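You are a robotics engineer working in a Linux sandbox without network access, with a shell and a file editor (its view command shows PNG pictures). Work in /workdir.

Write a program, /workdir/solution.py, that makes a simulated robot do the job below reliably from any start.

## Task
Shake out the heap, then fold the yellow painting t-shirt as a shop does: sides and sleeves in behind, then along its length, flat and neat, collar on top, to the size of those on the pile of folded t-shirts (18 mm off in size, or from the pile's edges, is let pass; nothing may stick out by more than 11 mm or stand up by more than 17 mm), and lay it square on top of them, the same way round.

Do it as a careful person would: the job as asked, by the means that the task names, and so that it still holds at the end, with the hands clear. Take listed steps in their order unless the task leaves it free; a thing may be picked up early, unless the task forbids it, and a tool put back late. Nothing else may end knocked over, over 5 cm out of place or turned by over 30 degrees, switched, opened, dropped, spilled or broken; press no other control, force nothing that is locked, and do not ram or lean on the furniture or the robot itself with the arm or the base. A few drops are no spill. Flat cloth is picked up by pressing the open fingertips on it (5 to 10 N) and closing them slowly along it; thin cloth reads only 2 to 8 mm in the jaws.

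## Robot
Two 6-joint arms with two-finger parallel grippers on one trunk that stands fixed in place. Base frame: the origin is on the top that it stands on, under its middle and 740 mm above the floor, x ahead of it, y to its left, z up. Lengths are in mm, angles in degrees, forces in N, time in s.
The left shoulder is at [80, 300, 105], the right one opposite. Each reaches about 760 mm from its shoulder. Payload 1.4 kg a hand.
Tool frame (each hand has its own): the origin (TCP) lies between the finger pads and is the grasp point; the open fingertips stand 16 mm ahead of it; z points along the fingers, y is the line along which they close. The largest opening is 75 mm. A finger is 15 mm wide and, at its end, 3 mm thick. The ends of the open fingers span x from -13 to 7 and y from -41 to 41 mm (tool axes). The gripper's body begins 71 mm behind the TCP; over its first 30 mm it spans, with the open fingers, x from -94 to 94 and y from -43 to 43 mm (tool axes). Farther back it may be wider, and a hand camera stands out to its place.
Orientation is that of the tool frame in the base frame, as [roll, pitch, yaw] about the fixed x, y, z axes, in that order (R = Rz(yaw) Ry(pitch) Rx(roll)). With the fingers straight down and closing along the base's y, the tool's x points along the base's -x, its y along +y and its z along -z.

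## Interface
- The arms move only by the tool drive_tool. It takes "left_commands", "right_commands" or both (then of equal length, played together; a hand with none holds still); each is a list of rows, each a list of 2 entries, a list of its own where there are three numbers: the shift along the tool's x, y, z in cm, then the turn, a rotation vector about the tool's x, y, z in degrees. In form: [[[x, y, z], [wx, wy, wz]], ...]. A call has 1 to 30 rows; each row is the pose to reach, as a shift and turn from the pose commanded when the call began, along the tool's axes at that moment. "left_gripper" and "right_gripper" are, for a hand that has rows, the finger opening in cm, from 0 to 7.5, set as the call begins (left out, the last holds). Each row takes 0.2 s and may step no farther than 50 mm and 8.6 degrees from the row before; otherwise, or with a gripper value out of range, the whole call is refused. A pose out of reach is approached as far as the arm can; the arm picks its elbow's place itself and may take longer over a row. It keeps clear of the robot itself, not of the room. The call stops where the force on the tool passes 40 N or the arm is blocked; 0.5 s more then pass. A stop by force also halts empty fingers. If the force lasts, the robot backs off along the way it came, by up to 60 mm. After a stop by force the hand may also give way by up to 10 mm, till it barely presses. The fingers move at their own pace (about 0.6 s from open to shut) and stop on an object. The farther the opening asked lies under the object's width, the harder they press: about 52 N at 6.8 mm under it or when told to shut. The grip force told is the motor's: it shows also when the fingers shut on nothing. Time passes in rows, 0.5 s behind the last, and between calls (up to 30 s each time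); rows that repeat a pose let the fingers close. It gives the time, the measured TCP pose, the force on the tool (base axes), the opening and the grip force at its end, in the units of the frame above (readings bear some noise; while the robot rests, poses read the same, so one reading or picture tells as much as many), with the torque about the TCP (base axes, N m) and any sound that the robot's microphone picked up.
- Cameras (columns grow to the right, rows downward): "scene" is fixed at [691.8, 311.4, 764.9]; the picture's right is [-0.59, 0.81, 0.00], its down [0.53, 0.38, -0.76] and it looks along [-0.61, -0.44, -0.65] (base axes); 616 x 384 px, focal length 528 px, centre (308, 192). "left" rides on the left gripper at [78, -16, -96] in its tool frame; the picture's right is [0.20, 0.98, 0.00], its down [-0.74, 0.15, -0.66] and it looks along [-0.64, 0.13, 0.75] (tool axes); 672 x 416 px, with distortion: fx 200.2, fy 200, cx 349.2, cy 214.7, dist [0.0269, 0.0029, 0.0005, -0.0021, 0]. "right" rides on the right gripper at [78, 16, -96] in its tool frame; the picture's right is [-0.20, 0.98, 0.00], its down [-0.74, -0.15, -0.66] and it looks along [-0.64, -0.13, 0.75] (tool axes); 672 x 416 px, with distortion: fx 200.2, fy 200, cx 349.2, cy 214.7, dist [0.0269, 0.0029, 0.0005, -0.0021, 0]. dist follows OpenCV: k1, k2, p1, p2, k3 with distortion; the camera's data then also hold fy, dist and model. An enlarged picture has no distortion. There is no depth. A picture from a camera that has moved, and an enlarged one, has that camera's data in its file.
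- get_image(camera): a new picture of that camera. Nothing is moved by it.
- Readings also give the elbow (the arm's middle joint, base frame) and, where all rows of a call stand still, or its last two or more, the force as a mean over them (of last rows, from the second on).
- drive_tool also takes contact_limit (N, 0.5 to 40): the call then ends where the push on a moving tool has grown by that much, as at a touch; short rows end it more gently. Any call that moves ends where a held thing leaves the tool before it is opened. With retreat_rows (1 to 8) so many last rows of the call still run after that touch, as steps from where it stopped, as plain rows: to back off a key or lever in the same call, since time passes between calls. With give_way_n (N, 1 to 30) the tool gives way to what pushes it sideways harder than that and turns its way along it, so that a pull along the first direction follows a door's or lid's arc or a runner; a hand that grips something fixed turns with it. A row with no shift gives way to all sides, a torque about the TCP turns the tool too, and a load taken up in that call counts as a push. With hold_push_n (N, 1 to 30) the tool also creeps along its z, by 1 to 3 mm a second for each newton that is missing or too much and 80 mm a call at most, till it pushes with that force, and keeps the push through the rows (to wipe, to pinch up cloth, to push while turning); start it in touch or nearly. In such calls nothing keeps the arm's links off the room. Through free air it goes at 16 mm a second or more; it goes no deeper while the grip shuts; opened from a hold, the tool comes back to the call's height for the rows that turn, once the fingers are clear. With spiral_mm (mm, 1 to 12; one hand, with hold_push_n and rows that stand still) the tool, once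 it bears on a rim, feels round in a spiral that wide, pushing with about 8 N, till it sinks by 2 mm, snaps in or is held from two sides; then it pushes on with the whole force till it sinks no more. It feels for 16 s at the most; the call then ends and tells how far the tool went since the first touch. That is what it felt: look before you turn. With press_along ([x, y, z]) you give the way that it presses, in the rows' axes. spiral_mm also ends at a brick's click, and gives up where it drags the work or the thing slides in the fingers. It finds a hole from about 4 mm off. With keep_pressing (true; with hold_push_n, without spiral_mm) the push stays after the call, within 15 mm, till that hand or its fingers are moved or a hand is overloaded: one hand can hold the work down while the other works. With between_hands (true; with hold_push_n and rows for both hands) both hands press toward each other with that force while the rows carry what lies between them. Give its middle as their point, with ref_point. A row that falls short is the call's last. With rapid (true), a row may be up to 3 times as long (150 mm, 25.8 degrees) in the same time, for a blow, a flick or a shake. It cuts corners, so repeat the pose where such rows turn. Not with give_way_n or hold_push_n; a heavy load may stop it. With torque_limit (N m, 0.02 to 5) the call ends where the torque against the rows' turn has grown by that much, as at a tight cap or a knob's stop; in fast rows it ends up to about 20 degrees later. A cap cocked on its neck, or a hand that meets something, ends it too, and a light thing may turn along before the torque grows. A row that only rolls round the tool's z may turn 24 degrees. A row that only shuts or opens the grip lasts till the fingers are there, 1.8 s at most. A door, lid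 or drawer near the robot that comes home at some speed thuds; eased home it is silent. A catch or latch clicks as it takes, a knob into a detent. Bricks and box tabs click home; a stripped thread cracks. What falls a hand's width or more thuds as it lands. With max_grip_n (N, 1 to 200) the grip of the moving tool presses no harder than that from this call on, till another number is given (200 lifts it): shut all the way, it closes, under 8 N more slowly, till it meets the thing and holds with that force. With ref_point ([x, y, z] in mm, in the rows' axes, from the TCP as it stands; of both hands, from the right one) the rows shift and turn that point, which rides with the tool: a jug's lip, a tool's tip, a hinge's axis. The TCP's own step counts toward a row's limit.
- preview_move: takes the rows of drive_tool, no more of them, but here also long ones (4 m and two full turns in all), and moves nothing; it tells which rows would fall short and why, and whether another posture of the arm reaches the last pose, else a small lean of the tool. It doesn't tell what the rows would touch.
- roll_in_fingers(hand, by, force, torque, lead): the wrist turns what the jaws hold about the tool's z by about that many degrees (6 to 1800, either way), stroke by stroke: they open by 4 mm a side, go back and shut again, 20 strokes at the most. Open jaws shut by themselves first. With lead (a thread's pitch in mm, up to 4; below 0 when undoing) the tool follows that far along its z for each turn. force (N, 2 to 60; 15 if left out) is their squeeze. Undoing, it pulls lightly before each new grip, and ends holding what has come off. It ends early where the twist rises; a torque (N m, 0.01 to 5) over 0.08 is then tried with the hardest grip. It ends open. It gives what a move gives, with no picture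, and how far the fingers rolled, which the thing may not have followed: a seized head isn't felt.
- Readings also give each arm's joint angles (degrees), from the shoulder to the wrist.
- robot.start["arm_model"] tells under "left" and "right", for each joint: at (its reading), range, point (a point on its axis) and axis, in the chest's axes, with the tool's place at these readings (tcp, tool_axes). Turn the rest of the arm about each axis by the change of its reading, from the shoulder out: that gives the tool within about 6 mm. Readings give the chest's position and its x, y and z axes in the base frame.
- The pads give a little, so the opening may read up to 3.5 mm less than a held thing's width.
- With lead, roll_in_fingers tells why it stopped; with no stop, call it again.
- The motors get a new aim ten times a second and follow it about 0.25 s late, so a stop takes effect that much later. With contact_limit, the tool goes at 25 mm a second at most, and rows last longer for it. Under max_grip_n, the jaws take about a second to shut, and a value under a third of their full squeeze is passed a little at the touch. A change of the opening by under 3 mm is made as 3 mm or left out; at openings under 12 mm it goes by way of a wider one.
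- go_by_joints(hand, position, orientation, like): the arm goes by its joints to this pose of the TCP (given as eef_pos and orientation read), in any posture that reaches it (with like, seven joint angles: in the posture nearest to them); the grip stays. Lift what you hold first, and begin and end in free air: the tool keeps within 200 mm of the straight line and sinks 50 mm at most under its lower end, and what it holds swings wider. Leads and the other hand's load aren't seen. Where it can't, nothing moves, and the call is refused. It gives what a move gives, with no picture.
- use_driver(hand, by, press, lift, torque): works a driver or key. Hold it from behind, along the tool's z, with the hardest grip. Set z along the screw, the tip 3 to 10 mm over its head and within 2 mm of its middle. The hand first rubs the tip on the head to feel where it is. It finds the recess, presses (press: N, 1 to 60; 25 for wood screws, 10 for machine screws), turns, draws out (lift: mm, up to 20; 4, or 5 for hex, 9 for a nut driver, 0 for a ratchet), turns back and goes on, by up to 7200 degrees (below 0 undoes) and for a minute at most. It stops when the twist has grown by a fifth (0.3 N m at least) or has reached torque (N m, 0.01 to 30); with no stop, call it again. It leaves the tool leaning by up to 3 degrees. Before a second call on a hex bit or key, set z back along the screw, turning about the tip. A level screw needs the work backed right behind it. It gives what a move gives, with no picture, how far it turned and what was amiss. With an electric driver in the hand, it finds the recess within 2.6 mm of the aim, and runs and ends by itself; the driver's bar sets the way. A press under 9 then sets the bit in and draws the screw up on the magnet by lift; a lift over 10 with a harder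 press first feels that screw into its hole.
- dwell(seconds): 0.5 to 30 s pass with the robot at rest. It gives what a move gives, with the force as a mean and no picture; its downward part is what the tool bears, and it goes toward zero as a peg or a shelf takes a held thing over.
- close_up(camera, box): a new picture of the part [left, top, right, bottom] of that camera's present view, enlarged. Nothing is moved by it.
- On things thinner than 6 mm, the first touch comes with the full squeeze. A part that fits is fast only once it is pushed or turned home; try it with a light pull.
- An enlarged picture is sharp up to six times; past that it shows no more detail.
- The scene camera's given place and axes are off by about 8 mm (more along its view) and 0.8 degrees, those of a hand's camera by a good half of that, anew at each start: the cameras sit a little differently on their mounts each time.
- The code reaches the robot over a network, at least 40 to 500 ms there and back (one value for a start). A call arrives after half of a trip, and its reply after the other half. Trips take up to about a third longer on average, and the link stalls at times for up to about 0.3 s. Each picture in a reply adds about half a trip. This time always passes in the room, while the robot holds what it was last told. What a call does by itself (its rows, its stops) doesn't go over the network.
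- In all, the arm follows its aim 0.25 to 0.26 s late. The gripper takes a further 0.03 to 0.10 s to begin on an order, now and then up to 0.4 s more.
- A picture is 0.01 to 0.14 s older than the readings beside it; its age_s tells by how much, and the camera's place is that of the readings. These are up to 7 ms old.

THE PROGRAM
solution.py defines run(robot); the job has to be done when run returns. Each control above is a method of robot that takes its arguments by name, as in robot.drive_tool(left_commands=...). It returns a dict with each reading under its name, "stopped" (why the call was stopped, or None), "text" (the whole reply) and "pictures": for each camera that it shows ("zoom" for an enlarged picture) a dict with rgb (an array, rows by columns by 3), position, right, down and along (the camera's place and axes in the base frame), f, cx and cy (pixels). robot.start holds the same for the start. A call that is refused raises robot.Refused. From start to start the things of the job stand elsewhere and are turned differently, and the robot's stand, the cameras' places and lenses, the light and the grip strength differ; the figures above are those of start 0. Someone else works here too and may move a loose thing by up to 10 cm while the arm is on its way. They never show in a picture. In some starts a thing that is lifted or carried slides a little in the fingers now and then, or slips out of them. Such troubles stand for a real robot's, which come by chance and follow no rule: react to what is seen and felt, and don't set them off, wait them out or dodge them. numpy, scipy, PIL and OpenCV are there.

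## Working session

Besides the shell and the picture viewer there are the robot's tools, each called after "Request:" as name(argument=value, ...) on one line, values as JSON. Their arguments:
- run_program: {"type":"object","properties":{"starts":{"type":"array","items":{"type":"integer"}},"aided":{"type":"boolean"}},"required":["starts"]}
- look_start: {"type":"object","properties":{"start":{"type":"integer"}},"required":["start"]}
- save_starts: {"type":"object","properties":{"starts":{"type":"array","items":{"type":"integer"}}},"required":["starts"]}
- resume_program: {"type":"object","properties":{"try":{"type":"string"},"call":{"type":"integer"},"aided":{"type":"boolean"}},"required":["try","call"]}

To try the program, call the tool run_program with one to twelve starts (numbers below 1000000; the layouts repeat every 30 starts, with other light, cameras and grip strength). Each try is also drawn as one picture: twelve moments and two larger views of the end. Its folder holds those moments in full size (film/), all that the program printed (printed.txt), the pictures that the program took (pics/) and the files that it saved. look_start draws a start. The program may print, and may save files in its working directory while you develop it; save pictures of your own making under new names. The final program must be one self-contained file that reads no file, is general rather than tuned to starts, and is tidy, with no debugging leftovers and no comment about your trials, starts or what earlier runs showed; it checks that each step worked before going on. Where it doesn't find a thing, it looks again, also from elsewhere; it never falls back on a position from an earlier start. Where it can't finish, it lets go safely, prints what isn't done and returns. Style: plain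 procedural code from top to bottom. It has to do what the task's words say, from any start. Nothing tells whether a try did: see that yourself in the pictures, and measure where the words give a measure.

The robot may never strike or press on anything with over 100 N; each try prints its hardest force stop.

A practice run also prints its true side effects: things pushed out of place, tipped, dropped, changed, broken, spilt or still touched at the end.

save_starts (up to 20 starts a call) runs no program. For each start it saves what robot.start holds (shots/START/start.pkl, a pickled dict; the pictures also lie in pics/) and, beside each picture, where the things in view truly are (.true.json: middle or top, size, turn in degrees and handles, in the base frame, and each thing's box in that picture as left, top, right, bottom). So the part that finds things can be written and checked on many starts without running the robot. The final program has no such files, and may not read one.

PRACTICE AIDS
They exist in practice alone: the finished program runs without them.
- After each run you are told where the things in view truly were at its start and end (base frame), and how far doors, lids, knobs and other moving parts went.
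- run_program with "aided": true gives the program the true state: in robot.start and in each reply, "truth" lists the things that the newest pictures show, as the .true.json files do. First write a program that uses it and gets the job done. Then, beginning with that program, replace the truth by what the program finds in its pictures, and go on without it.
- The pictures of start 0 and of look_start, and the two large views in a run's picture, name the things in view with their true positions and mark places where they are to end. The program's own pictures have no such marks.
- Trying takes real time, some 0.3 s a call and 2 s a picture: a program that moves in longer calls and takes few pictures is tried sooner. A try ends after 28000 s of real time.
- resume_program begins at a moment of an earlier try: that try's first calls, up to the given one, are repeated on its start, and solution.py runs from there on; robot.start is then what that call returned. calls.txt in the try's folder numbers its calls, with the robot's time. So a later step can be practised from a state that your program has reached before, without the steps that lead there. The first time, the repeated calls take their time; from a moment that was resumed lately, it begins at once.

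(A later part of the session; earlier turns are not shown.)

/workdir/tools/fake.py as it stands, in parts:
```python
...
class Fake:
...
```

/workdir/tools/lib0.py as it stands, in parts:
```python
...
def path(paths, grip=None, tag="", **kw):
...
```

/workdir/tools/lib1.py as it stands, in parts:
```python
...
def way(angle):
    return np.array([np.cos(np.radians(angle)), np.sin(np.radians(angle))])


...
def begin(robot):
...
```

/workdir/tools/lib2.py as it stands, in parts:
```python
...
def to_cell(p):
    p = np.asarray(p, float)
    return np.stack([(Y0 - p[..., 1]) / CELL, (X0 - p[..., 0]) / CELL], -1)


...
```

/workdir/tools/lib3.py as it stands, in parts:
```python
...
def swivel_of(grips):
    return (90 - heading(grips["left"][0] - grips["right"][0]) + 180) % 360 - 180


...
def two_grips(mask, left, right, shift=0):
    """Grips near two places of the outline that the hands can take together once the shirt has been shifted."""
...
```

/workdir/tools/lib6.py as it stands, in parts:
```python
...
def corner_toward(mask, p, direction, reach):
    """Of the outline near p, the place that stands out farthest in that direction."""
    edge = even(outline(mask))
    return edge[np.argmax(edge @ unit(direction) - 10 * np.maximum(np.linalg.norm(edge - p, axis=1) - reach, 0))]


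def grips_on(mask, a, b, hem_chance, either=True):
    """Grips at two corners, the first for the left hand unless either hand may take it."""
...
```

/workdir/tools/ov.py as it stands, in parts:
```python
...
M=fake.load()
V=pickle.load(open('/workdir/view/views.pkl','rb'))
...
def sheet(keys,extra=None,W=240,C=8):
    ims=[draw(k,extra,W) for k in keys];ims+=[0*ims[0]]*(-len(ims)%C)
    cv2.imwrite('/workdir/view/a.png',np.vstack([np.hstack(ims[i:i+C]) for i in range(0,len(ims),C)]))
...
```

```bash
cd /workdir; cat tools/lib5.py tools/lib6.py
```

```text
# Half of the flat shirt, across and along from the middle of its hem, and its hem corners, cuffs and shoulders.
HALF = np.array([(0, 0), (172, 0), (172, 285), (222, 272), (268, 362), (176, 462), (58, 486), (0, 470)], np.float32)
MARKS = np.array([(172, 0), (-172, 0), (255, 335), (-255, 335), (176, 455), (-176, 455)], float)
# How near a hold by two of these marks (or by any other place, last) comes to a flat shirt.
WORTH = np.array([[0.0, 1.0, 0.5, 0.3, 0.5, 0.3, 0.15],
                  [1.0, 0.0, 0.3, 0.5, 0.3, 0.5, 0.15],
                  [0.5, 0.3, 0.0, 0.7, 0.0, 0.6, 0.2],
                  [0.3, 0.5, 0.7, 0.0, 0.6, 0.0, 0.2],
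                  [0.5, 0.3, 0.0, 0.6, 0.0, 0.5, 0.15],
                  [0.3, 0.5, 0.6, 0.0, 0.5, 0.0, 0.15],
                  [0.15, 0.15, 0.2, 0.2, 0.15, 0.15, 0.05]])


def pattern(step, least, most):
    """Places on the flat shirt that lie between least and most from its edge."""
    shape = np.vstack([HALF, HALF[-2:0:-1] * np.float32([-1, 1])])
    grid = np.stack(np.meshgrid(np.arange(-270.0, 271, step), np.arange(0.0, 490, step)), -1).reshape(-1, 2)
    return grid[[least <= cv2.pointPolygonTest(shape, tuple(p), True) < most for p in grid]]


def hung(points, a, b, span, depth):
    """Where places of the flat shirt come to lie, along and below the line of two grips, when it hangs by a and b."""
    e, length = unit(b - a), np.linalg.norm(b - a)
    along, below = (points - a) @ e, (points - a) @ [-e[1], e[0]]
    beyond = along - np.clip(along, 0, length)
    return np.c_[(along - beyond) * span / length + 0.4 * beyond, depth * np.sqrt(below ** 2 + 0.7 * beyond ** 2)]


def creases(rgb, mask):
    inner = cv2.erode(mask.astype(np.uint8), disc(4))
    return np.minimum(cv2.morphologyEx(np.log(rgb[..., 0] + np.float32(10)), cv2.MORPH_BLACKHAT, disc(3)), 0.3) * inner, inner.astype(np.float32)


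def guess_marks(rgb, mask, corners, held):
    """Fits the hanging pattern to a shirt that was laid down from two grips: the likely places of its marks, with weights."""
    start, span = held["left"], np.linalg.norm(held["right"] - held["left"])
    e = unit(held["right"] - start)
    axes = np.array([e, np.sign((mask_points(mask).mean(0) - start) @ [e[1], -e[0]]) * np.array([e[1], -e[0]])])
    grid = np.float32(to_cell(start + np.stack(np.meshgrid(np.arange(-120, 720, 10), np.arange(-10, 550, 10)), -1) @ axes))
    seen = cv2.remap(mask.astype(np.uint8), grid, None, cv2.INTER_NEAREST)
    seen[0] = 0
    dark, inner = (cv2.GaussianBlur(im, (0, 0), 5) for im in creases(rgb, mask))
    rough = cv2.remap(dark / (inner + 0.05), grid, None, cv2.INTER_LINEAR)
    rough = (rough - rough[seen > 0].mean()) / rough[seen > 0].std() * seen

    def draw(points):
        im = np.zeros(seen.shape, np.uint8)
        im[tuple(np.clip(np.int32(np.round((points + [120, 10]) / 10)), 0, [83, 55]).T[::-1])] = 1
        return cv2.morphologyEx(im, cv2.MORPH_CLOSE, np.ones((3, 3), np.uint8)) > 0

    def distance(im):
        return np.minimum(cv2.distanceTransform(np.uint8(im == 0), cv2.DIST_L2, 3), 6)
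    cloth, spots, outside = pattern(10, 2, 999), pattern(27, 4, 40), distance(seen)
    sleeve = np.abs(cloth[:, 0]) > 176
    costs, places = [], []
    for a in spots[spots[:, 0] >= 0]:
        for b in spots[np.abs(np.linalg.norm(spots - a, axis=1) - span) < 62]:
            for depth in (0.7, 0.8, 0.9):
                points, marks = hung(cloth, a, b, span, depth), start + hung(MARKS, a, b, span, depth) @ axes
                body, upper = draw(points[~sleeve]), draw(points[sleeve | (cloth[:, 1] > 330)])
                costs.append(2.5 * outside[body & ~upper].sum() + (outside - 1.2 * rough)[upper].sum() + 1.35 * distance(body | upper)[seen > 0].sum()
                             + 1.9 * np.minimum(np.linalg.norm(marks[:2, None] - corners, axis=2).min(1), 70).sum()
                             + 0.4 * abs(np.linalg.norm(b - a) - span) + 870 * depth)
                places.append(marks)
    if not costs:
        return np.zeros((0, 6, 2)), np.zeros(0)
    best = np.argsort(costs)[:150]
    weights = np.exp((min(costs) - np.array(costs)[best]) / 100)
    return np.array(places)[best], weights / weights.sum()


def promising_pairs(rgb, mask, held):
    """Pairs of the outline's corners, the best to lift by first: (corner, corner, chance that they are the hem's)."""
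    edge = even(outline(mask))
    corners = edge[corner_indices(edge, 9, 35)]
    hull = cv2.approxPolyDP(cv2.convexHull(edge.astype(np.float32)), 12, True)[:, 0]
    corners = np.array(list(corners) + [p for p in hull if not any(np.linalg.norm(p - c) < 40 for c in corners)], float)
    gaps = np.linalg.norm(corners[:, None] - corners, axis=2)
    worth, hem = 0.2 * gaps / 500, 0 * gaps
    if len(held) == 2:
        places, weights = guess_marks(rgb, mask, corners, held)
        away = np.linalg.norm(places[:, None] - corners[:, None], axis=3)
        near = np.exp(-(away / 75) ** 2 - (away - away.min(1, keepdims=True)) / 25)
        share = np.concatenate([near, np.full(near.shape[:2] + (1,), 0.12)], 2)
        share /= share.sum(2, keepdims=True)
        worth = 0.3 * worth + np.einsum("k,kia,ab,kjb->ij", weights, share, WORTH, share, optimize=True)
        hem = np.einsum("k,ki,kj->ij", weights, share[..., 0], share[..., 1])
        again = np.linalg.norm(corners[:, None] - list(held.values()), axis=2).min(1) < 70
        worth[np.ix_(again, again)] *= 0.3
    bulk = np.sum(np.linalg.norm(mask_points(mask) - corners[:, None], axis=2) < 50, 1) * CELL ** 2
    sharp = np.clip(1.5 - bulk / 3500, 0.4, 1)
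    worth = worth * np.outer(sharp, sharp)
    order = sorted(zip(*np.nonzero(np.triu(gaps > 230))), key=lambda ij: -worth[ij])
    return [(corners[i], corners[j], hem[i, j] + hem[j, i]) for i, j in order]


# ---------------------------------------------------------------- shaking out

def shake_by_one(mask):
    """Shakes the shirt out by a place that stands far out from its middle and was not held last."""
    edge = outline(mask)
    score = np.linalg.norm(edge - mask_points(mask).mean(0), axis=1)
    for held in S["held"].values():
        score -= 1000 * (np.linalg.norm(edge - held, axis=1) < 80)
    for k in np.argsort(-score)[::5]:
        p, jaw = grip_at(mask, edge[k], 24 + 12 * (S["misses"] % 4))
        for h in (HANDS if p[1] > -40 else HANDS[::-1]):
            yaw = hand_yaw(h, p, jaw)
            if can_pinch(h, p, yaw) is not None:
                stand_aside(other(h))
                if pinch({h: (p, upright(h, p, yaw))}, width=46):
                    S["misses"] = 0
                    hang_out(h)
                else:
                    S["misses"] += 1
                    let_go([h])
                return


def corner_toward(mask, p, direction, reach):
    """Of the outline near p, the place that stands out farthest in that direction."""
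    edge = even(outline(mask))
    return edge[np.argmax(edge @ unit(direction) - 10 * np.maximum(np.linalg.norm(edge - p, axis=1) - reach, 0))]


def grips_on(mask, a, b, hem_chance, either=True):
    """Grips at two corners, the first for the left hand unless either hand may take it."""
    orders = [(a, b)] if not either else [(a, b), (b, a)] if a[1] > b[1] else [(b, a), (a, b)]
    for left, right in orders:
        grips = (hem_chance > 0.3 and hem_grips(mask, left, right)) or two_grips(mask, left, right)
        if grips:
            return grips
    return None


def bring_within_reach(mask, a, b, hem_chance, either=True):
    """Slides the shirt until the hands can take two corners together; gives its new outline and the grips."""
    middle = (a + b) / 2
    inward = -np.sign(middle[1])
    for shift in sorted((np.array([-x, inward * y]) for x in (0, 35, 70) for y in (0, 60, 120, 170)), key=np.linalg.norm)[1:]:
        if not (two_grips(mask, a, b, shift) or (either and two_grips(mask, b, a, shift))):
            continue
        shift = shift + 20 * unit(shift)
        inner = mask_points(cv2.erode(mask.astype(np.uint8), disc(12)))
        if not len(inner):
            break
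        p = inner[np.argmin(np.linalg.norm(inner - middle - 150 * unit(shift), axis=1))]
        h = "left" if p[1] + shift[1] / 2 > 0 else "right"
        if any(can_pinch(h, q, hand_yaw(h, p + shift, 0)) is None for q in (p, p + shift)):
            continue
        log("shift", p.round(), shift.round())  #dev
        stand_aside(other(h))
        slide(h, p, shift)
        S["held"] = {hand: place + shift for hand, place in S["held"].items()}
        outward = unit(middle - mask_points(mask).mean(0))
        mask = look()[1]
        a, b = (corner_toward(mask, c + shift, outward + unit(c - middle), 60) for c in (a, b))
        return mask, grips_on(mask, a, b, hem_chance, either)
    return mask, None


def take_pair(mask, a, b, hem_chance, either=True):
    grips = grips_on(mask, a, b, hem_chance, either)
    return (mask, grips) if grips else bring_within_reach(mask, a, b, hem_chance, either)


def flaw_of(rgb, mask, frame):
    """How far the shirt is from lying flat with both sleeves out; under 1 it is fit to be folded."""
    u, v = in_frame(cells(), frame)
    halves = [np.ptp(u[mask & (np.abs(v - at) < 5)]) / 2 for at in (60, 120, 180, 220)]
    sleeves = [(s * u[mask & (v > 230)]).max() - frame[2] for s in (1, -1)]
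    short = min(458, 595 - frame[0][0]) - v[mask].max()
    dark, inner = creases(rgb, mask)
    rough = 100 * np.mean(dark[(inner > 0) & (np.abs(u) < 140) & (v > 40) & (v < 400)] > 0.07)
    flaws = [(174 - min(halves)) / 12, (max(halves[:3]) - 176) / 10, 22 / max(min(sleeves), 1), short / 13, rough / 1.1, abs(heading(frame[1][1])) / 10]
    log("flaws", np.int32(halves), np.int32(sleeves), "x0", round(frame[0][0]), round(v[mask].max()), round(rough, 1), round(heading(frame[1][1])), np.round(flaws, 1))  #dev
    return max(flaws)


def cuffs(mask, frame):
    edge = even(outline(mask))
    u, v = in_frame(edge, frame)
    return [edge[np.argmax(side * u + 0.35 * v - 1000 * ((v < 250) | (edge[:, 0] > 535)))] for side in (1, -1)]


def flatten(laid):
    """Shakes the shirt out until it lies flat on its front, its hem toward the robot; gives its outline and frame."""
    tries = 0
    while S["last"]["clock"] < TIME_LIMIT:
        S["name"] = laid  #dev
        for poses in (OVERVIEW, CLOSE, LEFTWARD):
            rgb, mask = look(poses)
            if area(mask) > 5000:
                break
        else:
            return None
        grips, hem_chance, limit = None, 0, 999
        frame = shirt_frame(mask, S["held"]["left"], S["held"]["right"]) if laid == "in" else None
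        if frame and frame[2] > 145 and in_frame(mask_points(mask), frame)[1].max() > 340:
            tries = 0
            log("paint", paint_area(rgb, mask))  #dev
            if paint_area(rgb, mask) > 120:
                # Hung by one side and then by the hem, it comes to lie on its other face.
                corner, limit = corner_toward(mask, S["held"]["left"], frame[1][0] - frame[1][1], 60), 90
                for at in (340, 370, 300, 260):
                    grips = grips or two_grips(mask, corner, frame[0] + [frame[2] + 10, at] @ frame[1])
            elif flaw_of(rgb, mask, frame) < 1 + 0.15 * S["polished"]:
                return mask, frame
            else:
                S["polished"] += 1
                mask, grips = take_pair(mask, *cuffs(mask, frame), 0)
        elif laid == "side":
            far, hem_chance = S["held"]["left"], 1
            mask, grips = take_pair(mask, corner_toward(mask, far - [290, 0], [-1, 0.8], 110), corner_toward(mask, far, [1, 1], 60), 1, False)
        elif laid == "top":
            points, hem_chance = mask_points(mask), 0.6
            mask, grips = take_pair(mask, *[corner_toward(mask, points.mean(0), [-1, 0.7 * s], 400) for s in (1, -1)], hem_chance)
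        elif area(mask) > 30000 and tries % 6 < 5:
            for n, (a, b, hem_chance) in enumerate(promising_pairs(rgb, mask, S["held"])[:12]):
                if n == 0 and len(S["held"]) == 2:
                    mask, grips = take_pair(mask, a, b, hem_chance)
                else:
                    grips = grips_on(mask, a, b, hem_chance)
                if grips:
                    break
        tries += 1
        if not grips:
            shake_by_one(mask)
            laid = "one"
            continue
        log("grips", round(hem_chance, 2), {h: (np.int32(g[0]).tolist(), round(g[1])) for h, g in grips.items()})  #dev
        result = spread_out(grips, hem_chance, limit)
        if result != "missed":
            laid = "side" if result == "out" and limit < 999 else result
    return None
```

```bash
cd /workdir; cat tools/lib7.py; cat tools/dev.py; cat tools/dry.py
```

```text
# ---------------------------------------------------------------- folding

HEM_X = 62


def turn_over(h, p, jaw, shift):
    """Pinches the cloth's edge at p and turns it over in an arc that ends shift farther on."""
    yaw = hand_yaw(h, p + shift / 2, jaw)
    start = upright(h, p, yaw)
    if not pinch({h: (p, start)}, width=34):
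        let_go([h])
        return False
    onward, radius = unit(shift), np.linalg.norm(shift) / 2
    end = easy_lean(h, np.r_[p + shift, 16], yaw, -25 * onward)
    arc = [{h: (np.r_[p + shift * (1 - np.cos(a)) / 2, 16 * a / np.pi + 0.75 * radius * np.sin(a)], between((p, start), (p, end), a / np.pi)[1])}
           for a in np.linspace(0, np.pi, 9)[1:]]
    arrived = move(*arc, step=25, swing=7, tag="arc")
    if not arrived:
        let_go([h])
        return True
    still([h], 1, grip=24, tag="open")
    move({h: (np.r_[p + shift + 28 * onward, 22], end)}, {h: (np.r_[p + shift + 40 * onward, 90], end)}, step=35, tag="off")
    return True


def flip_in(h, frame, out, at, fold, rise=0):
    """Turns the edge that lies at (out, at) inward over a fold that far from the shirt's middle."""
    origin, (across, along) = frame[:2]
    outward = across if h == "left" else -across
    stand_aside(other(h))
    for bite in (6, 13, 20):
        log("flip", h, "out", round(out), "at", round(at), "fold", round(fold), "bite", bite)  #dev
        if turn_over(h, origin + (out - bite) * outward + at * along, heading(across), 2 * (fold - out + bite) * outward + rise * along):
            return True
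    return False


def centre_line(mask, frame):
    """The frame from the hem along the middle of the waist, the cuffs and the collar, and the length up to the collar's points."""
    edge = even(outline(mask), 2)
    u, v = in_frame(edge, frame)
    hem, middle = np.median(v[(np.abs(u) < 60) & (v < 200)]), 0
    for _ in range(2):
        collar = [np.argmax(v - 1000 * (np.abs(u - middle - s * 58) > 42)) for s in (1, -1)]
        middle = u[collar].mean()
    at = [hem + 80, hem + 220, hem + 350, v[collar].mean()]
    sides = np.array([[side_at(u, v, s, place, reach) for s in (1, -1)] for place, reach in zip(at, (6, 6, 80))])
    middles = np.r_[sides @ [0.5, -0.5] * (sides.sum(1) < [228, 290, 999]), middle]
    slope, offset = np.polyfit(at, middles, 1)
    return frame[0] + [offset + slope * hem, hem] @ frame[1], axes_along(heading(frame[1][1] + slope * frame[1][0])), at[-1] - hem


def fold_body(mask, frame, fold):
    """Turns in the body's sides and draws the shirt clear of the table's edge; gives the new outline and frame, and whether it went well."""
    u, v = in_frame(even(outline(mask), 2), frame)
    for h, s in zip(HANDS, (1, -1)):
        flip_in(h, frame, side_at(u, v, s, 62), 62, fold)
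    origin, axes = frame[:2]
    h = "right" if origin[1] > -20 else "left"
    stand_aside(other(h))
    slide(h, origin + 70 * axes[1], (HEM_X - origin[0]) * axes[1])
    for attempt in range(2):
        S["name"] = "body"  #dev
        mask = look(z=8)[1]
        frame = centre_line(mask, frame)
        u, v = in_frame(even(outline(mask), 2), frame)
        out = {h: (side_at(u, v, s, 65, 65), s) for h, s in zip(HANDS, (1, -1))}
        sprung = [h for h in HANDS if out[h][0] > fold + 20]
        log("body", np.int32(frame[0]), round(heading(frame[1][1])), "len", round(frame[2]), [[round(side_at(u, v, s, at)) for at in range(10, 260, 40)] for s in (1, -1)], sprung)  #dev
        if frame[2] < 458 - 3 * S["polished"] or (sprung and attempt):
            return mask, frame, False
        if not sprung:
            return mask, frame, True
        for h in sprung:
            at = np.clip(v[np.argmax(out[h][1] * u - 1000 * (v > 110))], 55, 90)
            flip_in(h, frame, side_at(u, v, out[h][1], at), at, fold - 6)


def fold_sleeves(mask, frame, half_width):
    """Turns in both sleeves, the second so as to make up the width; gives the new outline."""
    fold = half_width
    for h, s in zip(HANDS, (1, -1)):
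        for attempt in range(2):
            edge = even(outline(mask), 2)
            u, v = in_frame(edge, frame)
            k = np.argmax(np.where((v > 250) & (v < 430) & (edge[:, 0] < 532), s * u + 0.2 * (v - 330), -999))
            if s * u[k] < 150:
                break
            flip_in(h, frame, s * u[k], v[k], fold + 5, 15)
            S["name"] = "sleeve" if h == "left" else "sides"  #dev
            mask = look(OVERVIEW if h == "left" else CLOSE, 13)[1]
        u, v = in_frame(even(outline(mask), 2), frame)
        reached = [side_at(u, v, s, at) for at in range(240, 421, 30)]
        log("sleeve", h, round(fold), np.int32(reached))  #dev
        fold = np.clip(2 * half_width - np.mean(reached), half_width - 7, half_width + 7)
    return mask


def standing_out(mask, box):
    """How far the outline stands out over the box's sides and over its ends."""
    return np.abs(in_frame(outline(mask), box)).max(1) - box[2]


def upper_box(mask, frame):
    """The box round that half of the narrowed shirt which comes to lie on top."""
    return fit_box(mask & (in_frame(cells(), frame)[1] > 205))


def shoulder_grips(mask, box):
    centre, axes, half = box
    u, v = in_frame(even(outline(mask), 2), box)
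    at = min(half[1] - 45, 525 - centre[0])
    grips = {h: (centre + [s * (side_at(u, v, s, at) - 8), at] @ axes, heading(axes[0])) for h, s in zip(HANDS, (1, -1))}
    return grips if room_for(grips) else None


def fold_length(mask, box, wanted):
    """Takes the narrowed shirt by its shoulders, draws it up and away, and lays the collar end back over the hem."""
    centre, (across, along), half = box
    u, v = in_frame(even(outline(mask), 2), box)
    hem = np.median(v[(np.abs(u) < 60) & (v < -150)])
    length, apart, angle = half[1] - hem, np.clip(half[0] - 22, 78, 88), heading(along)

    def hands(x, z, lean, run=(1, 0)):
        """Both hands on the shoulders, leaning apart so that they have room; run is the way that the cloth runs into them."""
        middle = centre + (x - centre[0]) / along[0] * along
        return {h: (np.r_[middle + s * apart * across + s * skew * run[0] * along, z + s * skew * run[1]],
                    leaning(angle - 90 * s, lean * along - 26 * s * across)) for h, s in zip(HANDS, (1, -1))}
    for bite in (8, 16, 24):
        left, right = (side_at(v, u, 1, s * apart, 8) - bite for s in (1, -1))
        held, skew = (left + right) / 2, (left - right) / 2
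        x = (centre + held * along)[0]
        if len(pinch({h: (p[:2], R) for h, (p, R) in hands(x, 0, 0).items()}, 2, 34)) == 2:
            break
        let_go(HANDS)
    else:
        return False
    top, reach, held = 222, 585, held - hem
    end = reach + top - 121 + 2 * (length - held - wanted)
    log("length", round(length), "held", round(held), "skew", round(skew), "end", round(end))  #dev
    ok = move(hands(x + 3, 40, 8), hands(reach - 15, 130, 20, (0.5, 0.8)), hands(reach, top, 28, (0, 1)), step=28, hold=1, tag="raise")
    ok = ok and move(hands(end + top - 15, top, 28, (0, 1)), hands(end + 0.65 * top, 0.8 * top, 28, (-0.4, 0.9)),
                     hands(end + 0.3 * top, 0.45 * top, 28, (-0.9, 0.4)), hands(end + 15, 55, 28, (-1, 0)), hands(end, 28, 28, (-1, 0)), step=28, tag="over")
    if not ok:
        let_go(HANDS)
        return False
    still(HANDS, 1, grip=24, tag="open")
    move(hands(end - 28, 30, 25), hands(end - 32, 100, 15), step=35, tag="off")
    return True


# ---------------------------------------------------------------- the pile

def photo_from(place, points, weights):
    """A picture from the left hand with its camera at that place, turned so as to see the points as well as it can."""
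    pic = S["mount"]
    angles = np.stack(np.meshgrid(np.arange(-20, 61, 10), np.arange(114, 155, 8), np.arange(-130, -59, 10)), -1).reshape(-1, 3)
    R = Rot.from_euler("ZYZ", angles, degrees=True).as_matrix()
    q, margin = ik("left", place - R @ pic["position"], R)
    u, v = project(pic, (points - place) @ R + pic["position"])
    hidden = cv2.dilate(np.pad(pic["blocked"][1:-1, 1:-1], 1, constant_values=True).astype(np.uint8), disc(12))
    seen = hidden[np.clip(v, 0, 415).astype(int), np.clip(u, 0, 671).astype(int)] == 0
    score = (seen - np.hypot(u - pic["cx"], v - pic["cy"]) / 1500) @ weights / weights.sum() - 10 * (margin < 5) - 10 * (q[:, 0] > 30)
    swing_to({"left": q[np.argmax(score)]}, grip=75, hold=2, tag="pile")
    return photo("left")


def pile_photos(box):
    """Two pictures from right above opposite corners of the pile, so that each of its sides is seen edge-on."""
    centre, axes, half = box
    steps = np.stack(np.meshgrid(*[np.linspace(-1, 1, 7)] * 2), -1).reshape(-1, 2)
    points = np.c_[centre + (steps * (half + 20)) @ axes, np.full(len(steps), PILE_TOP)]
    return [photo_from(np.r_[centre + s * (half - 5) @ axes, 400], points, 0.25 + ((s * steps).max(1) > 0.6)) for s in (-1, 1)]


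def footprint(pics, is_it, z):
    """The outline of a thing of one colour whose underside lies at that height."""
    yes, no = np.zeros(SHAPE, bool), np.zeros(SHAPE, bool)
    for pic in pics:
        rgb, free = plan_view(pic, z)
        own = fill(cv2.morphologyEx(np.uint8(is_it(rgb.astype(float)) & free), cv2.MORPH_CLOSE, disc(2)))
        yes, no = yes | own, no | (free & ~own)
    return fill(yes & ~no)


def corner_reach(mask, box):
    """How far the outline reaches, across and along, near each of the box's corners."""
    u, v = in_frame(even(outline(mask), 2), box)
    return np.array([(side_at(u, v, su, sv * (box[2][1] - 48), 14), side_at(v, u, sv, su * (box[2][0] - 45), 14)) for su, sv in CORNERS])


CORNERS = np.array([(1, 1), (-1, 1), (1, -1), (-1, -1)])


def find_pile():
    """Measures the top shirt of the pile, first where it was seen last, else all over the table's left half."""
    stand_aside("right")
    boxes = [S["pile"]] if "pile" in S else []
    boxes += [(np.array([340., y]), axes_along(0), np.array([110., 120])) for y in (400, 560, 250)]
    for attempt in range(6):
        if not boxes:
            break
        box = boxes.pop(0)
        pics = pile_photos(box)
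        mask = footprint(pics, is_red, PILE_TOP - 12)
        if area(mask) < 8000:
            continue
        found = fit_box(mask)
        dev_pile(pics, found)  #dev
        if np.linalg.norm(found[0] - box[0]) < (30 if "pile" in S else 90) and area(mask) > 35000:
            S.update(pile=found, pile_seen_from=box, pile_reach=corner_reach(mask, found))
            S["pile_edge"] = found[0][1] - found[2] @ np.abs(found[1][:, 1])
            return True
        boxes.insert(0, (found[0], found[1], box[2]))
    return False


def drag_on(box):
    """Takes the folded shirt by the middle of its left edge and draws it up onto the pile, steering it like a trailer."""
    centre, (across, _), half = box
    out, side, trail = half[0] - 17, S["pile"][1][0], 184
    start, end = centre + out * across, S["pile"][0] + (out + 4) * side

    def grip(p, direction, z):
        return {"left": (np.r_[p, z], leaning(heading(direction) - 90, -15 * direction))}
    if not pinch({"left": (start, grip(start, across, 0)["left"][1])}, 5, 50):
        let_go(["left"])
        return False
    a, b = start - trail * across, end - trail * side
    k = np.linalg.norm(b - a) / 3
    knots = np.array([a, a + k * across, b - k * side, b])
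    stations = [grip(start + 5 * across, across, 45 + support(start))]
    for s in np.linspace(0, 1, 15)[1:]:
        direction = unit(np.array([(1 - s) ** 2, 2 * s * (1 - s), s * s]) @ np.diff(knots, axis=0))
        p = np.array([(1 - s) ** 3, 3 * s * (1 - s) ** 2, 3 * s * s * (1 - s), s ** 3]) @ knots + trail * direction
        stations.append(grip(p, direction, np.interp(np.linalg.norm(end - p), [0, 15, 60, 170, 250, 380], [55, 70, 95, 130, 130, 70])))
    if not move(*stations, step=24, hold=1, tag="drag"):
        let_go(["left"])
        return False
    still(["left"], 1, grip=44, tag="open")
    move(grip(end + 6 * side, side, 90), grip(end + 10 * side, side, 150), step=30, tag="off")
    return True


def look_on_pile():
    """The outline of the shirt on the pile, and by how much it reaches past the pile near each corner."""
    pics = pile_photos(S["pile_seen_from"])
    mask = footprint(pics, is_yellow, PILE_TOP + 6)
    errors = corner_reach(mask, S["pile"]) - S["pile_reach"] if area(mask) > 5000 else np.full((4, 2), -999)
    dev_on_pile(pics, mask, errors)  #dev
    return mask, errors


def pat(places):
    """Presses the folded shirt down at these places, given across and along from the pile's middle."""
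    centre, axes, _ = S["pile"]
    for n, place in enumerate(places):
        p = centre + place @ axes
        R = upright("left", p, hand_yaw("left", p, heading(axes[0])))
        if n == 0:
            swing_to({"left": (np.r_[p, PILE_TOP + 80], R)}, grip=36, tag="over")
        step_through(*[{"left": (np.r_[p, PILE_TOP + z], R)} for z in (62, 62, 30, 14, 6, 3, 3, 20, 62)], tag="pat")
        tr()  #dev


def settle_on_pile():
    """Strokes out the corners that fall short, pats the fold flat and gives how far off the shirt then lies (under 1 is fine)."""
    centre, axes, half = S["pile"]
    S["name"] = "dragged"  #dev
    mask, errors = look_on_pile()
    if np.abs(errors).max() > 60:
        return 9
    for corner, reach, error in zip(CORNERS, S["pile_reach"], errors):
        if corner[1] < 0 and error.min() < -12:
            shift = (corner * np.clip(-error, 0, 35)) @ axes
            log("nudge", corner, shift.round())  #dev
            slide("left", centre + (corner * (reach + error - 32)) @ axes, shift, 8, heading(shift) + 90)
    left, right = S["pile_reach"][:2] + errors[:2] - [42, 20]
    pat([left, (left + right * [-1, 1]) / 2, right * [-1, 1], np.array([half[0] - 40, 0])])
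    S["name"] = "patted"  #dev
    mask, errors = look_on_pile()
    box = fit_box(mask)
    return max(np.abs(errors).max() / 17, 2 * np.abs(box[2] - half).max() / 16, standing_out(mask, box).max() / 11)


# ---------------------------------------------------------------- the job

def fold_once(laid, leeway):
    """One go at shaking out and folding; gives the folded shirt's box, or else None and how the shirt now lies."""
    half = S["pile"][2]
    flat = flatten(laid)
    if not flat:
        return None, "lost"
    mask, frame, ok = fold_body(*flat, half[0] - 11)
    if not ok:
        S["polished"] += 1
        grips = take_pair(mask, *cuffs(mask, frame), 0)[1]
        return None, spread_out(grips, 0) if grips else "heap"
    mask = fold_sleeves(mask, frame, half[0] - 3)
    box = upper_box(mask, frame)
    log("STRIP", np.int32(box[0]), round(heading(box[1][1])), np.int32(2 * box[2]), standing_out(mask, box).round())  #dev
    if abs(2 * box[2][0] + 6 - 2 * half[0]) > 14 * leeway or standing_out(mask, box)[0] > 11 * leeway:
        grips = shoulder_grips(mask, box)
        laid = spread_out(grips, 0) if grips else "heap"
        return None, "top" if laid == "out" else laid
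    if not fold_length(mask, box, 2 * half[1] - 2):
        return None, "heap"
    S["name"] = "length"  #dev
    rgb, mask = look(CLOSE, 15)
    box = fit_box(mask)
    log("PACKET", np.int32(box[0]), round(heading(box[1][1])), np.int32(2 * box[2]), standing_out(mask, box).round(), paint_area(rgb, mask))  #dev
    if 2 * np.abs(box[2] - half).max() > 16 * leeway or standing_out(mask, box).max() > 12 * leeway:
        return None, "heap"
    return box, "folded"


def run(robot):
    begin(robot)
    set_up_cameras()
    if not find_pile():
        print("Not done: the pile of folded t-shirts was not found.")
        return
    laid = "heap"
    while laid != "lost":
        try:
            box, laid = fold_once(laid, 1.4)
            if box and find_pile():
                drag_on(box)
                log("RESULT", settle_on_pile(), S["last"]["clock"])
                if S["last"]["clock"] > 290:
                    break
                laid, S["held"], S["polished"] = "heap", {}, 0
                shake_by_one(look(LEFTWARD, 45)[1])
        except (robot.Refused, ValueError, TypeError, IndexError):
            import traceback  #dev
            log(traceback.format_exc())  #dev
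            settle(HANDS)
            let_go(HANDS)
            laid = "heap"
    log("END", S["last"]["clock"], time.strftime("%X"))  #dev


import time, pickle, os


def log(*a):
    with open("log.txt", "a") as f:
        print(*a, file=f)


def start_no():
    return int(os.getcwd().split("start")[-1].split("_")[0])


def dev_begin(robot):
    S.update(t0=time.time(), name="x")
    if "arm_model" not in robot.start:
        robot.start["arm_model"] = pickle.load(open("/workdir/shots/%d/start.pkl" % (start_no() % 30), "rb"))["arm_model"]


def show(tag=""):
    r = S["last"]
    s = "%s t=%.1f/%.0f" % (tag, r["clock"], time.time() - S["t0"])
    for h in HANDS:
        p, R = pose(h)
        if np.abs(p - S.get("p" + h, 0)).max() > .8 or abs(r[h + "_opening"] - S.get("o" + h, 0)) > .8:
            s += " | %s %s e%s/%.0f tilt%.0f F%s o%.1f g%.0f" % (h[0], p.round().astype(int), (S["cmd"][h][0] - p).round().astype(int), np.degrees(np.linalg.norm(rotvec(S["cmd"][h][1].T @ R))), np.degrees(np.arccos(-R[2, 2])), np.round(r[h + "_ft_force"]).astype(int), r[h + "_opening"], r[h + "_finger_force"])
        S["p" + h], S["o" + h] = p, r[h + "_opening"]
    s += " c%.0f" % clearance({h: joints(h) for h in HANDS})
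    log(s, "STOP " + str(r["stopped"]) if r["stopped"] else "")
    extra = [l for l in r["text"].splitlines() if not l.startswith(("stops so far", "left_", "right_", "left joints", "right joints", "clock", "chest", "truth"))]
    if extra:
        log("     NOTE", " ".join(extra)[:300])


def truth(name="yellow"):
    t = [x for x in S["last"].get("truth") or [] if name in x["name"]]
    return t[0] if t else None


def tr():
    t = truth()
    if t is not None:
        log("   T", np.int32(t["own_corners"]).tolist(), np.int32(t["neck"]).tolist(), t["lies_open"], t["top_z"])


def keep(name, thing):
    S["n"] = S.get("n", 0) + 1
    pickle.dump(thing, open("%02d_%s.pkl" % (S["n"], name), "wb"))


def zoom_at(pic, box, z=15):
    h = pic["cam"]
    x, y = np.meshgrid(box[:2], box[2:])
    u, v = project(pic, np.c_[x.ravel(), y.ravel(), [z] * 4])
    rect = [int(max(u.min(), 0)), int(max(v.min(), 0)), int(min(u.max(), 672)), int(min(v.max(), 416))]
    return correct(h, prepare(h, S["robot"].close_up(camera=h, box=rect)["pictures"]["zoom"]), False)


def dev_look(pics, z):
    name = S["name"]
    rgb, mask = merge(pics, z)
    keep(name, (pics, S["last"].get("truth"), dict(S["held"])))
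    if name in ("sides", "length") and hasattr(S["robot"], "__dict__") and not S.get("dry"):
        box = (50, 580, -190, 110) if name == "sides" else (180, 520, -200, 120)
        pickle.dump(([zoom_at(p, box) for p in pics], box, z, pics), open("%02d_st_%s.pkl" % (S["n"], name), "wb"))
    cv2.imwrite("%02d_%s.png" % (S["n"], name), rgb[20:350, 150:550, ::-1])
    log("VIEW", S["n"], name, "area %.2f" % (area(mask) / 175000), "t", S["last"]["clock"])
    tr()


def dev_pile(pics, box):
    t = truth("red")
    keep("pile", (pics, S["last"].get("truth"), box))
    log("PILE", box[0].round(), round(heading(box[1][1]), 1), 2 * box[2].round(1), "true", t and (t["centre"], t["yaw"] - 90))


def dev_on_pile(pics, mask, errors):
    keep(S["name"], (pics, S["last"].get("truth"), S["pile"], S["pile_reach"]))
    c = S["pile"][0]
    rgb, free = plan_view(pics[0], 58)
    box = (c + (CORNERS[[0, 1, 3, 2]] * S["pile"][2]) @ S["pile"][1])
    cv2.polylines(rgb, [np.int32(np.round(to_cell(box)))], True, (0, 0, 255), 1)
    if area(mask) > 5000:
        cv2.polylines(rgb, [np.int32(to_cell(outline(mask)))], True, (255, 255, 255), 1)
        b = fit_box(mask)
        log("ONPILE", S["name"], np.int32(errors).tolist(), "size", np.int32(2 * b[2]), "off", np.int32(in_frame(b[0], S["pile"])), round(heading(b[1][1]) - heading(S["pile"][1][1]), 1), "out", standing_out(mask, b).round())
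    cv2.imwrite("%02d_%s.png" % (S["n"], S["name"]), cv2.getRectSubPix(rgb[..., ::-1].copy(), (220, 181), tuple(map(float, to_cell(c)))))
    tr()
    t, r = truth(), truth("red")
    if t and r:
        log("   TC", np.int32(in_frame(np.array(t["corners"]), (np.array(r["centre"][:2]), axes_along(r["yaw"] - 90))).T).tolist(), "red", r["centre"], r["yaw"] - 90, "top", t["top_z"])
"""dry run of the whole job with recorded or drawn pictures"""
import sys,os,pickle,numpy as np,cv2,glob
sys.path.insert(0,'/workdir/tools');import fake
n=sys.argv[1];os.makedirs(f'/tmp/f_start{n}',exist_ok=True);os.chdir(f'/tmp/f_start{n}');os.system('rm -f *')
M=fake.load();F=fake.Fake(M,int(n)%30);M.S['dry']=1
def L(f):
    d=pickle.load(open('/workdir/runs/'+f+'.pkl','rb'));return (d[3],None) if 'st_' in f else (d[0],d[2])
G=lambda p:[f.split('runs/')[1][:-4] for f in sorted(glob.glob('/workdir/runs/'+p))]
seq=(sys.argv[2:] and sum([G(a) for a in sys.argv[2:]],[]) or [])+G('021_start29/0[1-6]*.pkl')+['021_start29/06_body','021_start29/06_body','021_start29/07_st_sides','021_start29/09_st_length']
state=dict(k=0);c,ang=pickle.load(open('/tmp/piles.pkl','rb'))[int(n)%30]
p0,R0=np.array(F.start['left_eef_pos']),M.Rot.from_euler('xyz',F.start['left_orientation'],degrees=True).as_matrix()
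def photo(h):
    q=M.joints(h)
    for Q in (M.OVERVIEW,M.CLOSE):
        if np.abs(q-Q[h]).max()<5 and np.abs(M.joints('right')-Q['right']).max()<5:
            k=state['k'];state['k']+=h=='right';pics,held=L(seq[min(k,len(seq)-1)])
            if held: M.S['held']=held
            if h=='left': M.log('## picture',seq[min(k,len(seq)-1)])
            return pics[h=='right']
    pic=M.prepare(h,F.start['pictures'][h]);p,R=M.pose(h)
    pic=dict(pic,position=p+R@R0.T@(pic['position']-p0),axes=R@R0.T@pic['axes'],rgb=np.full((416,672,3),150,np.uint8))
    if h=='left':
        yellow=M.S.get('dragged')
        t=np.linspace(-1,1,20);e=np.vstack([np.c_[t,0*t+1],np.c_[0*t+1,-t],np.c_[-t,0*t-1],np.c_[0*t-1,t]])*([107.5,122] if not yellow else [100,106])
        u,v=M.project(pic,np.c_[c+e@[M.way(ang+90),M.way(ang)],np.full(80,57 if yellow else 32)])
        cv2.fillPoly(pic['rgb'],[np.int32(np.round(np.c_[u,v]))],(220,170,60) if yellow else (190,70,60))
    return pic
M.photo=photo
d=M.drag_on
def drag(*a): r=d(*a);M.S['dragged']=1;return r
M.drag_on=drag
so=M.spread_out
def spread(g,*a):
    r=so(g,*a);k=seq[min(state['k'],len(seq)-1)].split('_')[-1];return k if k in('in','out') else 'out' if k=='side' else r
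M.spread_out=spread
M.run(F);print(n,'clock',F.r['clock'],c,ang)
```

```bash
cd /workdir; cat tools/fake.py | head -70; cat tools/ov.py; cat /tmp/hg.py; ls runs/021_start30 runs/021_start32 runs/021_start33
```

```text
"""Kinematic stand-in for the robot, only to catch slips in the code before a real try."""
import pickle,numpy as np,sys,importlib.util,os
from scipy.spatial.transform import Rotation as Rot
class Refused(Exception):pass
class Fake:
    Refused=Refused
    def __init__(s,M,n):
        s.M=M;s.k=0;s.pk=[];s.start=pickle.load(open(f'/workdir/shots/{n}/start.pkl','rb'));s.r=dict(s.start)
        import json;s.start['truth']=s.r['truth']=json.load(open(f'/workdir/shots/{n}/pics/000_scene.true.json'))['things']
        s.c={h:(np.array(s.r[h+'_eef_pos']),Rot.from_euler('xyz',s.r[h+'_orientation'],degrees=True).as_matrix()) for h in('left','right')}
    def drive_tool(s,**k):
        s.r=dict(s.r);lim=3 if k.get('rapid') else 1;n=0
        for h in('left','right'):
            rows=k.get(h+'_commands')
            if rows is None: continue
            assert 1<=len(rows)<=30;n=len(rows)
            p0,R0=s.c[h];pp,RR=p0,R0
            for d,w in rows:
                p=p0+R0@np.array(d)*10;R=R0@Rot.from_rotvec(w,degrees=True).as_matrix()
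                if np.linalg.norm(p-pp)>50*lim or np.degrees(Rot.from_matrix(RR.T@R).magnitude())>8.6*lim: raise Refused('step %s %.1f %.1f'%(h,np.linalg.norm(p-pp),np.degrees(Rot.from_matrix(RR.T@R).magnitude())))
                pp,RR=p,R;q,miss=s.M.ik(h,p,R);miss=3-miss
                if miss>3: print('   reach',h,p.round(),round(miss),q.round())
            s.c[h]=(pp,RR);pp=pp.copy();pp[1]-=(8*(1 if h=='left' else -1) if abs(pp[1]+40)>175 and s.r[h+'_opening']<10 and pp[2]>300 else 0);s.r[h+'_eef_pos']=pp.tolist();s.r[h+'_orientation']=Rot.from_matrix(RR).as_euler('xyz',degrees=True).tolist();s.r[h+'_joint angles']=np.insert(q,2,0).tolist()
            if h+'_gripper' in k: s.r[h+'_opening']=max(4,k[h+'_gripper']*10)
        s.r['clock']+=n*.2+.8
        return s.r
    def get_image(s,camera):
        if s.pk:
            pics,T=pickle.load(open(s.pk[min(s.k//2,len(s.pk)-1)],'rb'))[:2];s.k+=1;s.r['truth']=T;s.pic=pics[camera=='right']
        return dict(s.r,pictures={camera:s.start['pictures'][camera]})
    def close_up(s,camera,box): return dict(s.r,pictures={'zoom':s.start['pictures'][camera]})
    def dwell(s,seconds): return s.r
def load(f='/workdir/solution.py'):
    sp=importlib.util.spec_from_file_location('sol',f);M=importlib.util.module_from_spec(sp);sp.loader.exec_module(M);return M
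if __name__=='__main__':
    for n in sys.argv[1:]:
        os.makedirs(f'/tmp/f_start{n}',exist_ok=True);os.chdir(f'/tmp/f_start{n}');os.system('rm -f *')
        M=load();F=Fake(M,int(n)%30);
        if os.environ.get('PK'):
            import glob;files=sorted(f for f in glob.glob(os.environ['PK']+'/*.pkl') if 'zoom' not in f)
            def photo(h): F.pk=files;F.get_image(h);M.S['last']['truth']=F.r['truth'];return F.pic
            M.photo=photo
        M.run(F);print(n,'clock',F.r['clock'])
import sys,pickle,numpy as np,cv2
sys.path.insert(0,'/workdir/tools');import fake
M=fake.load()
V=pickle.load(open('/workdir/view/views.pkl','rb'))
def draw(k,extra=None,W=240):
    d=V[k];im=d['rgb'][...,::-1].copy()
    g=cv2.cvtColor(im,cv2.COLOR_BGR2GRAY).astype(np.float32);hp=g-cv2.GaussianBlur(g,(0,0),6);im=np.clip(im+1.2*hp[...,None]*d['mask'][...,None],0,255).astype(np.uint8)
    if d['T']:
        for p,c in zip(d['T']['own_corners']+[d['T']['neck']],[(255,0,0)]*2+[(0,0,255)]*2+[(0,160,0)]): cv2.circle(im,tuple(np.int32(M.to_cell(p[:2]))),4,c,-1)
    for p in (d['held'] or {}).values(): cv2.drawMarker(im,tuple(np.int32(M.to_cell(p))),(0,0,0),cv2.MARKER_CROSS,10,2)
    if extra: extra(im,d,k)
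    im=im[45:310,185:525];im=cv2.resize(im,(W,int(W*265/340)),interpolation=cv2.INTER_AREA)
    t=k[1:];cv2.putText(im,t,(2,im.shape[0]-4),0,.38,(0,0,0),3);cv2.putText(im,t,(2,im.shape[0]-4),0,.38,(255,255,255),1);return im
def sheet(keys,extra=None,W=240,C=8):
    ims=[draw(k,extra,W) for k in keys];ims+=[0*ims[0]]*(-len(ims)%C)
    cv2.imwrite('/workdir/view/a.png',np.vstack([np.hstack(ims[i:i+C]) for i in range(0,len(ims),C)]))
if __name__=='__main__':
    ks=[k for k in V if all(a in k for a in sys.argv[1:])];print(len(ks));sheet(ks[:56])
import sys;sys.path.insert(0,'/workdir/tools')
from ov import *
import fake,os
os.makedirs('/tmp/f_start0',exist_ok=True);os.chdir('/tmp/f_start0')
M.begin(fake.Fake(M,0))
res={}
for k,d in V.items():
    if not k.endswith(('out','side','far')) or not d['held'] or len(d['held'])<2 or d['mask'].sum()*4<30000: continue
    a,b,hc=M.promising_pairs(d['rgb'],d['mask'],d['held'])[0]
    if hc>.3:
        g=M.grips_on(d['mask'],a,b,hc);l,r=(a,b) if a[1]>b[1] else (b,a)
        res[k]=(g,bool(M.hem_grips(d['mask'],l,r) or M.hem_grips(d['mask'],r,l)))
def extra(im,d,k):
    g,ok=res[k]
    for p,j in (g or {}).values(): cv2.line(im,tuple(np.int32(M.to_cell(p-18*M.way(j)))),tuple(np.int32(M.to_cell(p+18*M.way(j)))),(0,160,0) if ok else (255,0,255),3)
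sheet(list(res),extra,W=240,C=8)
runs/021_start30:
01_heap.pkl
01_heap.png
02_one.pkl
02_one.png
03_out.pkl
03_out.png
04_in.pkl
04_in.png
05_side.pkl
05_side.png
06_out.pkl
06_out.png
07_out.pkl
07_out.png
08_in.pkl
08_in.png
09_out.pkl
09_out.png
10_in.pkl
10_in.png
11_body.pkl
11_body.png
12_sides.png
12_st_sides.pkl
13_raised.pkl
14_length.png
14_st_length.pkl
15_st_dragged.pkl
16_st_nudged.pkl
17_st_patted.pkl
calls.txt
film
film.png
log.txt
pics
printed.txt
solution.py

runs/021_start32:
01_heap.pkl
01_heap.png
02_one.pkl
02_one.png
03_out.pkl
03_out.png
04_in.pkl
04_in.png
05_side.pkl
05_side.png
06_out.pkl
06_out.png
07_out.pkl
07_out.png
08_out.pkl
08_out.png
09_out.pkl
09_out.png
10_out.pkl
10_out.png
11_out.pkl
11_out.png
calls.txt
film
film.png
log.txt
pics
printed.txt
solution.py

runs/021_start33:
01_heap.pkl
01_heap.png
02_one.pkl
02_one.png
03_out.pkl
03_out.png
04_out.pkl
04_out.png
05_in.pkl
05_in.png
06_side.pkl
06_side.png
07_out.pkl
07_out.png
08_out.pkl
08_out.png
09_out.pkl
09_out.png
10_out.pkl
10_out.png
11_out.pkl
11_out.png
calls.txt
film
film.png
log.txt
pics
printed.txt
solution.py
```

```bash
cd /workdir; cat > /tmp/sd.py <<'E'
import sys;sys.path.insert(0,'/workdir/tools')
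from ov import *
import fake,os
os.makedirs('/tmp/f_start0',exist_ok=True);os.chdir('/tmp/f_start0')
M.begin(fake.Fake(M,0))
res={}
for k,d in V.items():
    if not k.endswith(('side',)) : continue
    mask=d['mask'];far=d['held']['left']
    a,b=M.corner_toward(mask, far - [290, 0], [-1, 0.8], 110), M.corner_toward(mask, far, [1, 1], 60)
    g=M.grips_on(mask,a,b,1,False)
    ok=[(x,y) for x in (-35,0,35,70) for y in (-170,-120,-60,0,60,120) if M.two_grips(mask,a,b,np.array([-x,y]))]
    ok2=[(x,y) for x in (-35,0,35,70) for y in (-170,-120,-60,0,60,120) if M.two_grips(mask,b,a,np.array([-x,y]))]
    print(k,a.round(),b.round(),round(M.swivel_of({'left':(a,0),'right':(b,0)})),bool(g),ok,'|',ok2)
    res[k]=(g,a,b)
def extra(im,d,k):
    g,a,b=res[k]
    for p in (a,b): cv2.circle(im,tuple(np.int32(M.to_cell(p))),8,(0,0,0),2)
    for p,j in (g or {}).values(): cv2.line(im,tuple(np.int32(M.to_cell(p-18*M.way(j)))),tuple(np.int32(M.to_cell(p+18*M.way(j)))),(0,160,0),3)
sheet(list(res),extra,W=340,C=4)
E
python3 /tmp/sd.py
```

```text
010/14/05_side [138.  35.] [194.  52.] -107 False [] | []
010/14/06_side [138.  34.] [186.  50.] -109 False [] | []
010/15/06_side [159.  68.] [229.  95.] -112 False [] | []
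010/15/07_side [159.  63.] [227.  96.] -116 False [] | []
010/16/05_aside [164.  36.] [482.  69.] -96 False [(-35, 0), (-35, 60), (0, 60), (0, 120), (35, 60), (35, 120), (70, 120)] | [(-35, -170), (-35, -120), (-35, -60), (-35, 0), (0, -170), (0, -120), (0, -60), (0, 0), (35, -170), (35, -120), (35, -60), (35, 0), (70, -170), (70, -120), (70, -60), (70, 0)]
010/19/05_side [143.  28.] [174.  40.] -111 False [] | []
010/19/06_side [140.  17.] [179.  28.] -107 False [] | []
010/20/07_aside [177.  79.] [464.  98.] -94 False [(-35, 60), (0, 60), (0, 120), (35, 60), (35, 120), (70, 60), (70, 120)] | [(-35, -170), (-35, -120), (-35, -60), (0, -170), (0, -120), (35, -170), (35, -120), (70, -170), (70, -120)]
010/23/11_side [75. 90.] [197.  68.] -80 False [] | []
010/23/12_side [71. 91.] [199.  68.] -80 False [] | []
021/30/05_side [243.  52.] [514.  87.] -97 False [(70, 120)] | [(-35, -170), (-35, -120), (0, -170), (0, -120), (35, -170), (35, -120), (70, -170), (70, -120)]
021/31/08_side [235. 101.] [505.  91.] -88 True [(-35, 0), (-35, 60), (0, 0), (0, 60), (35, 0), (35, 60), (35, 120), (70, 0), (70, 60), (70, 120)] | []
021/32/05_side [241.  89.] [527.  93.] -91 False [(35, 60), (70, 0), (70, 60), (70, 120)] | [(0, -170), (0, -120), (35, -170), (35, -120), (70, -170), (70, -120)]
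021/33/06_side [243. 102.] [497. 103.] -90 False [(0, 60), (35, 60), (70, 60), (70, 120)] | []
021/45/06_side [208. 114.] [514.  99.] -87 True [(-35, -60), (-35, 0), (0, -60), (0, 0), (0, 60), (35, -60), (35, 0), (35, 60), (70, -60), (70, 0), (70, 60), (70, 120)] | [(-35, -170), (0, -170), (35, -170)]
021/52/07_side [215. 108.] [512.  71.] -83 True [(-35, -60), (-35, 0), (-35, 60), (0, -120), (0, -60), (0, 0), (0, 60), (35, -120), (35, -60), (35, 0), (35, 60), (35, 120), (70, -60), (70, 0), (70, 60), (70, 120)] | [(0, -170)]
```

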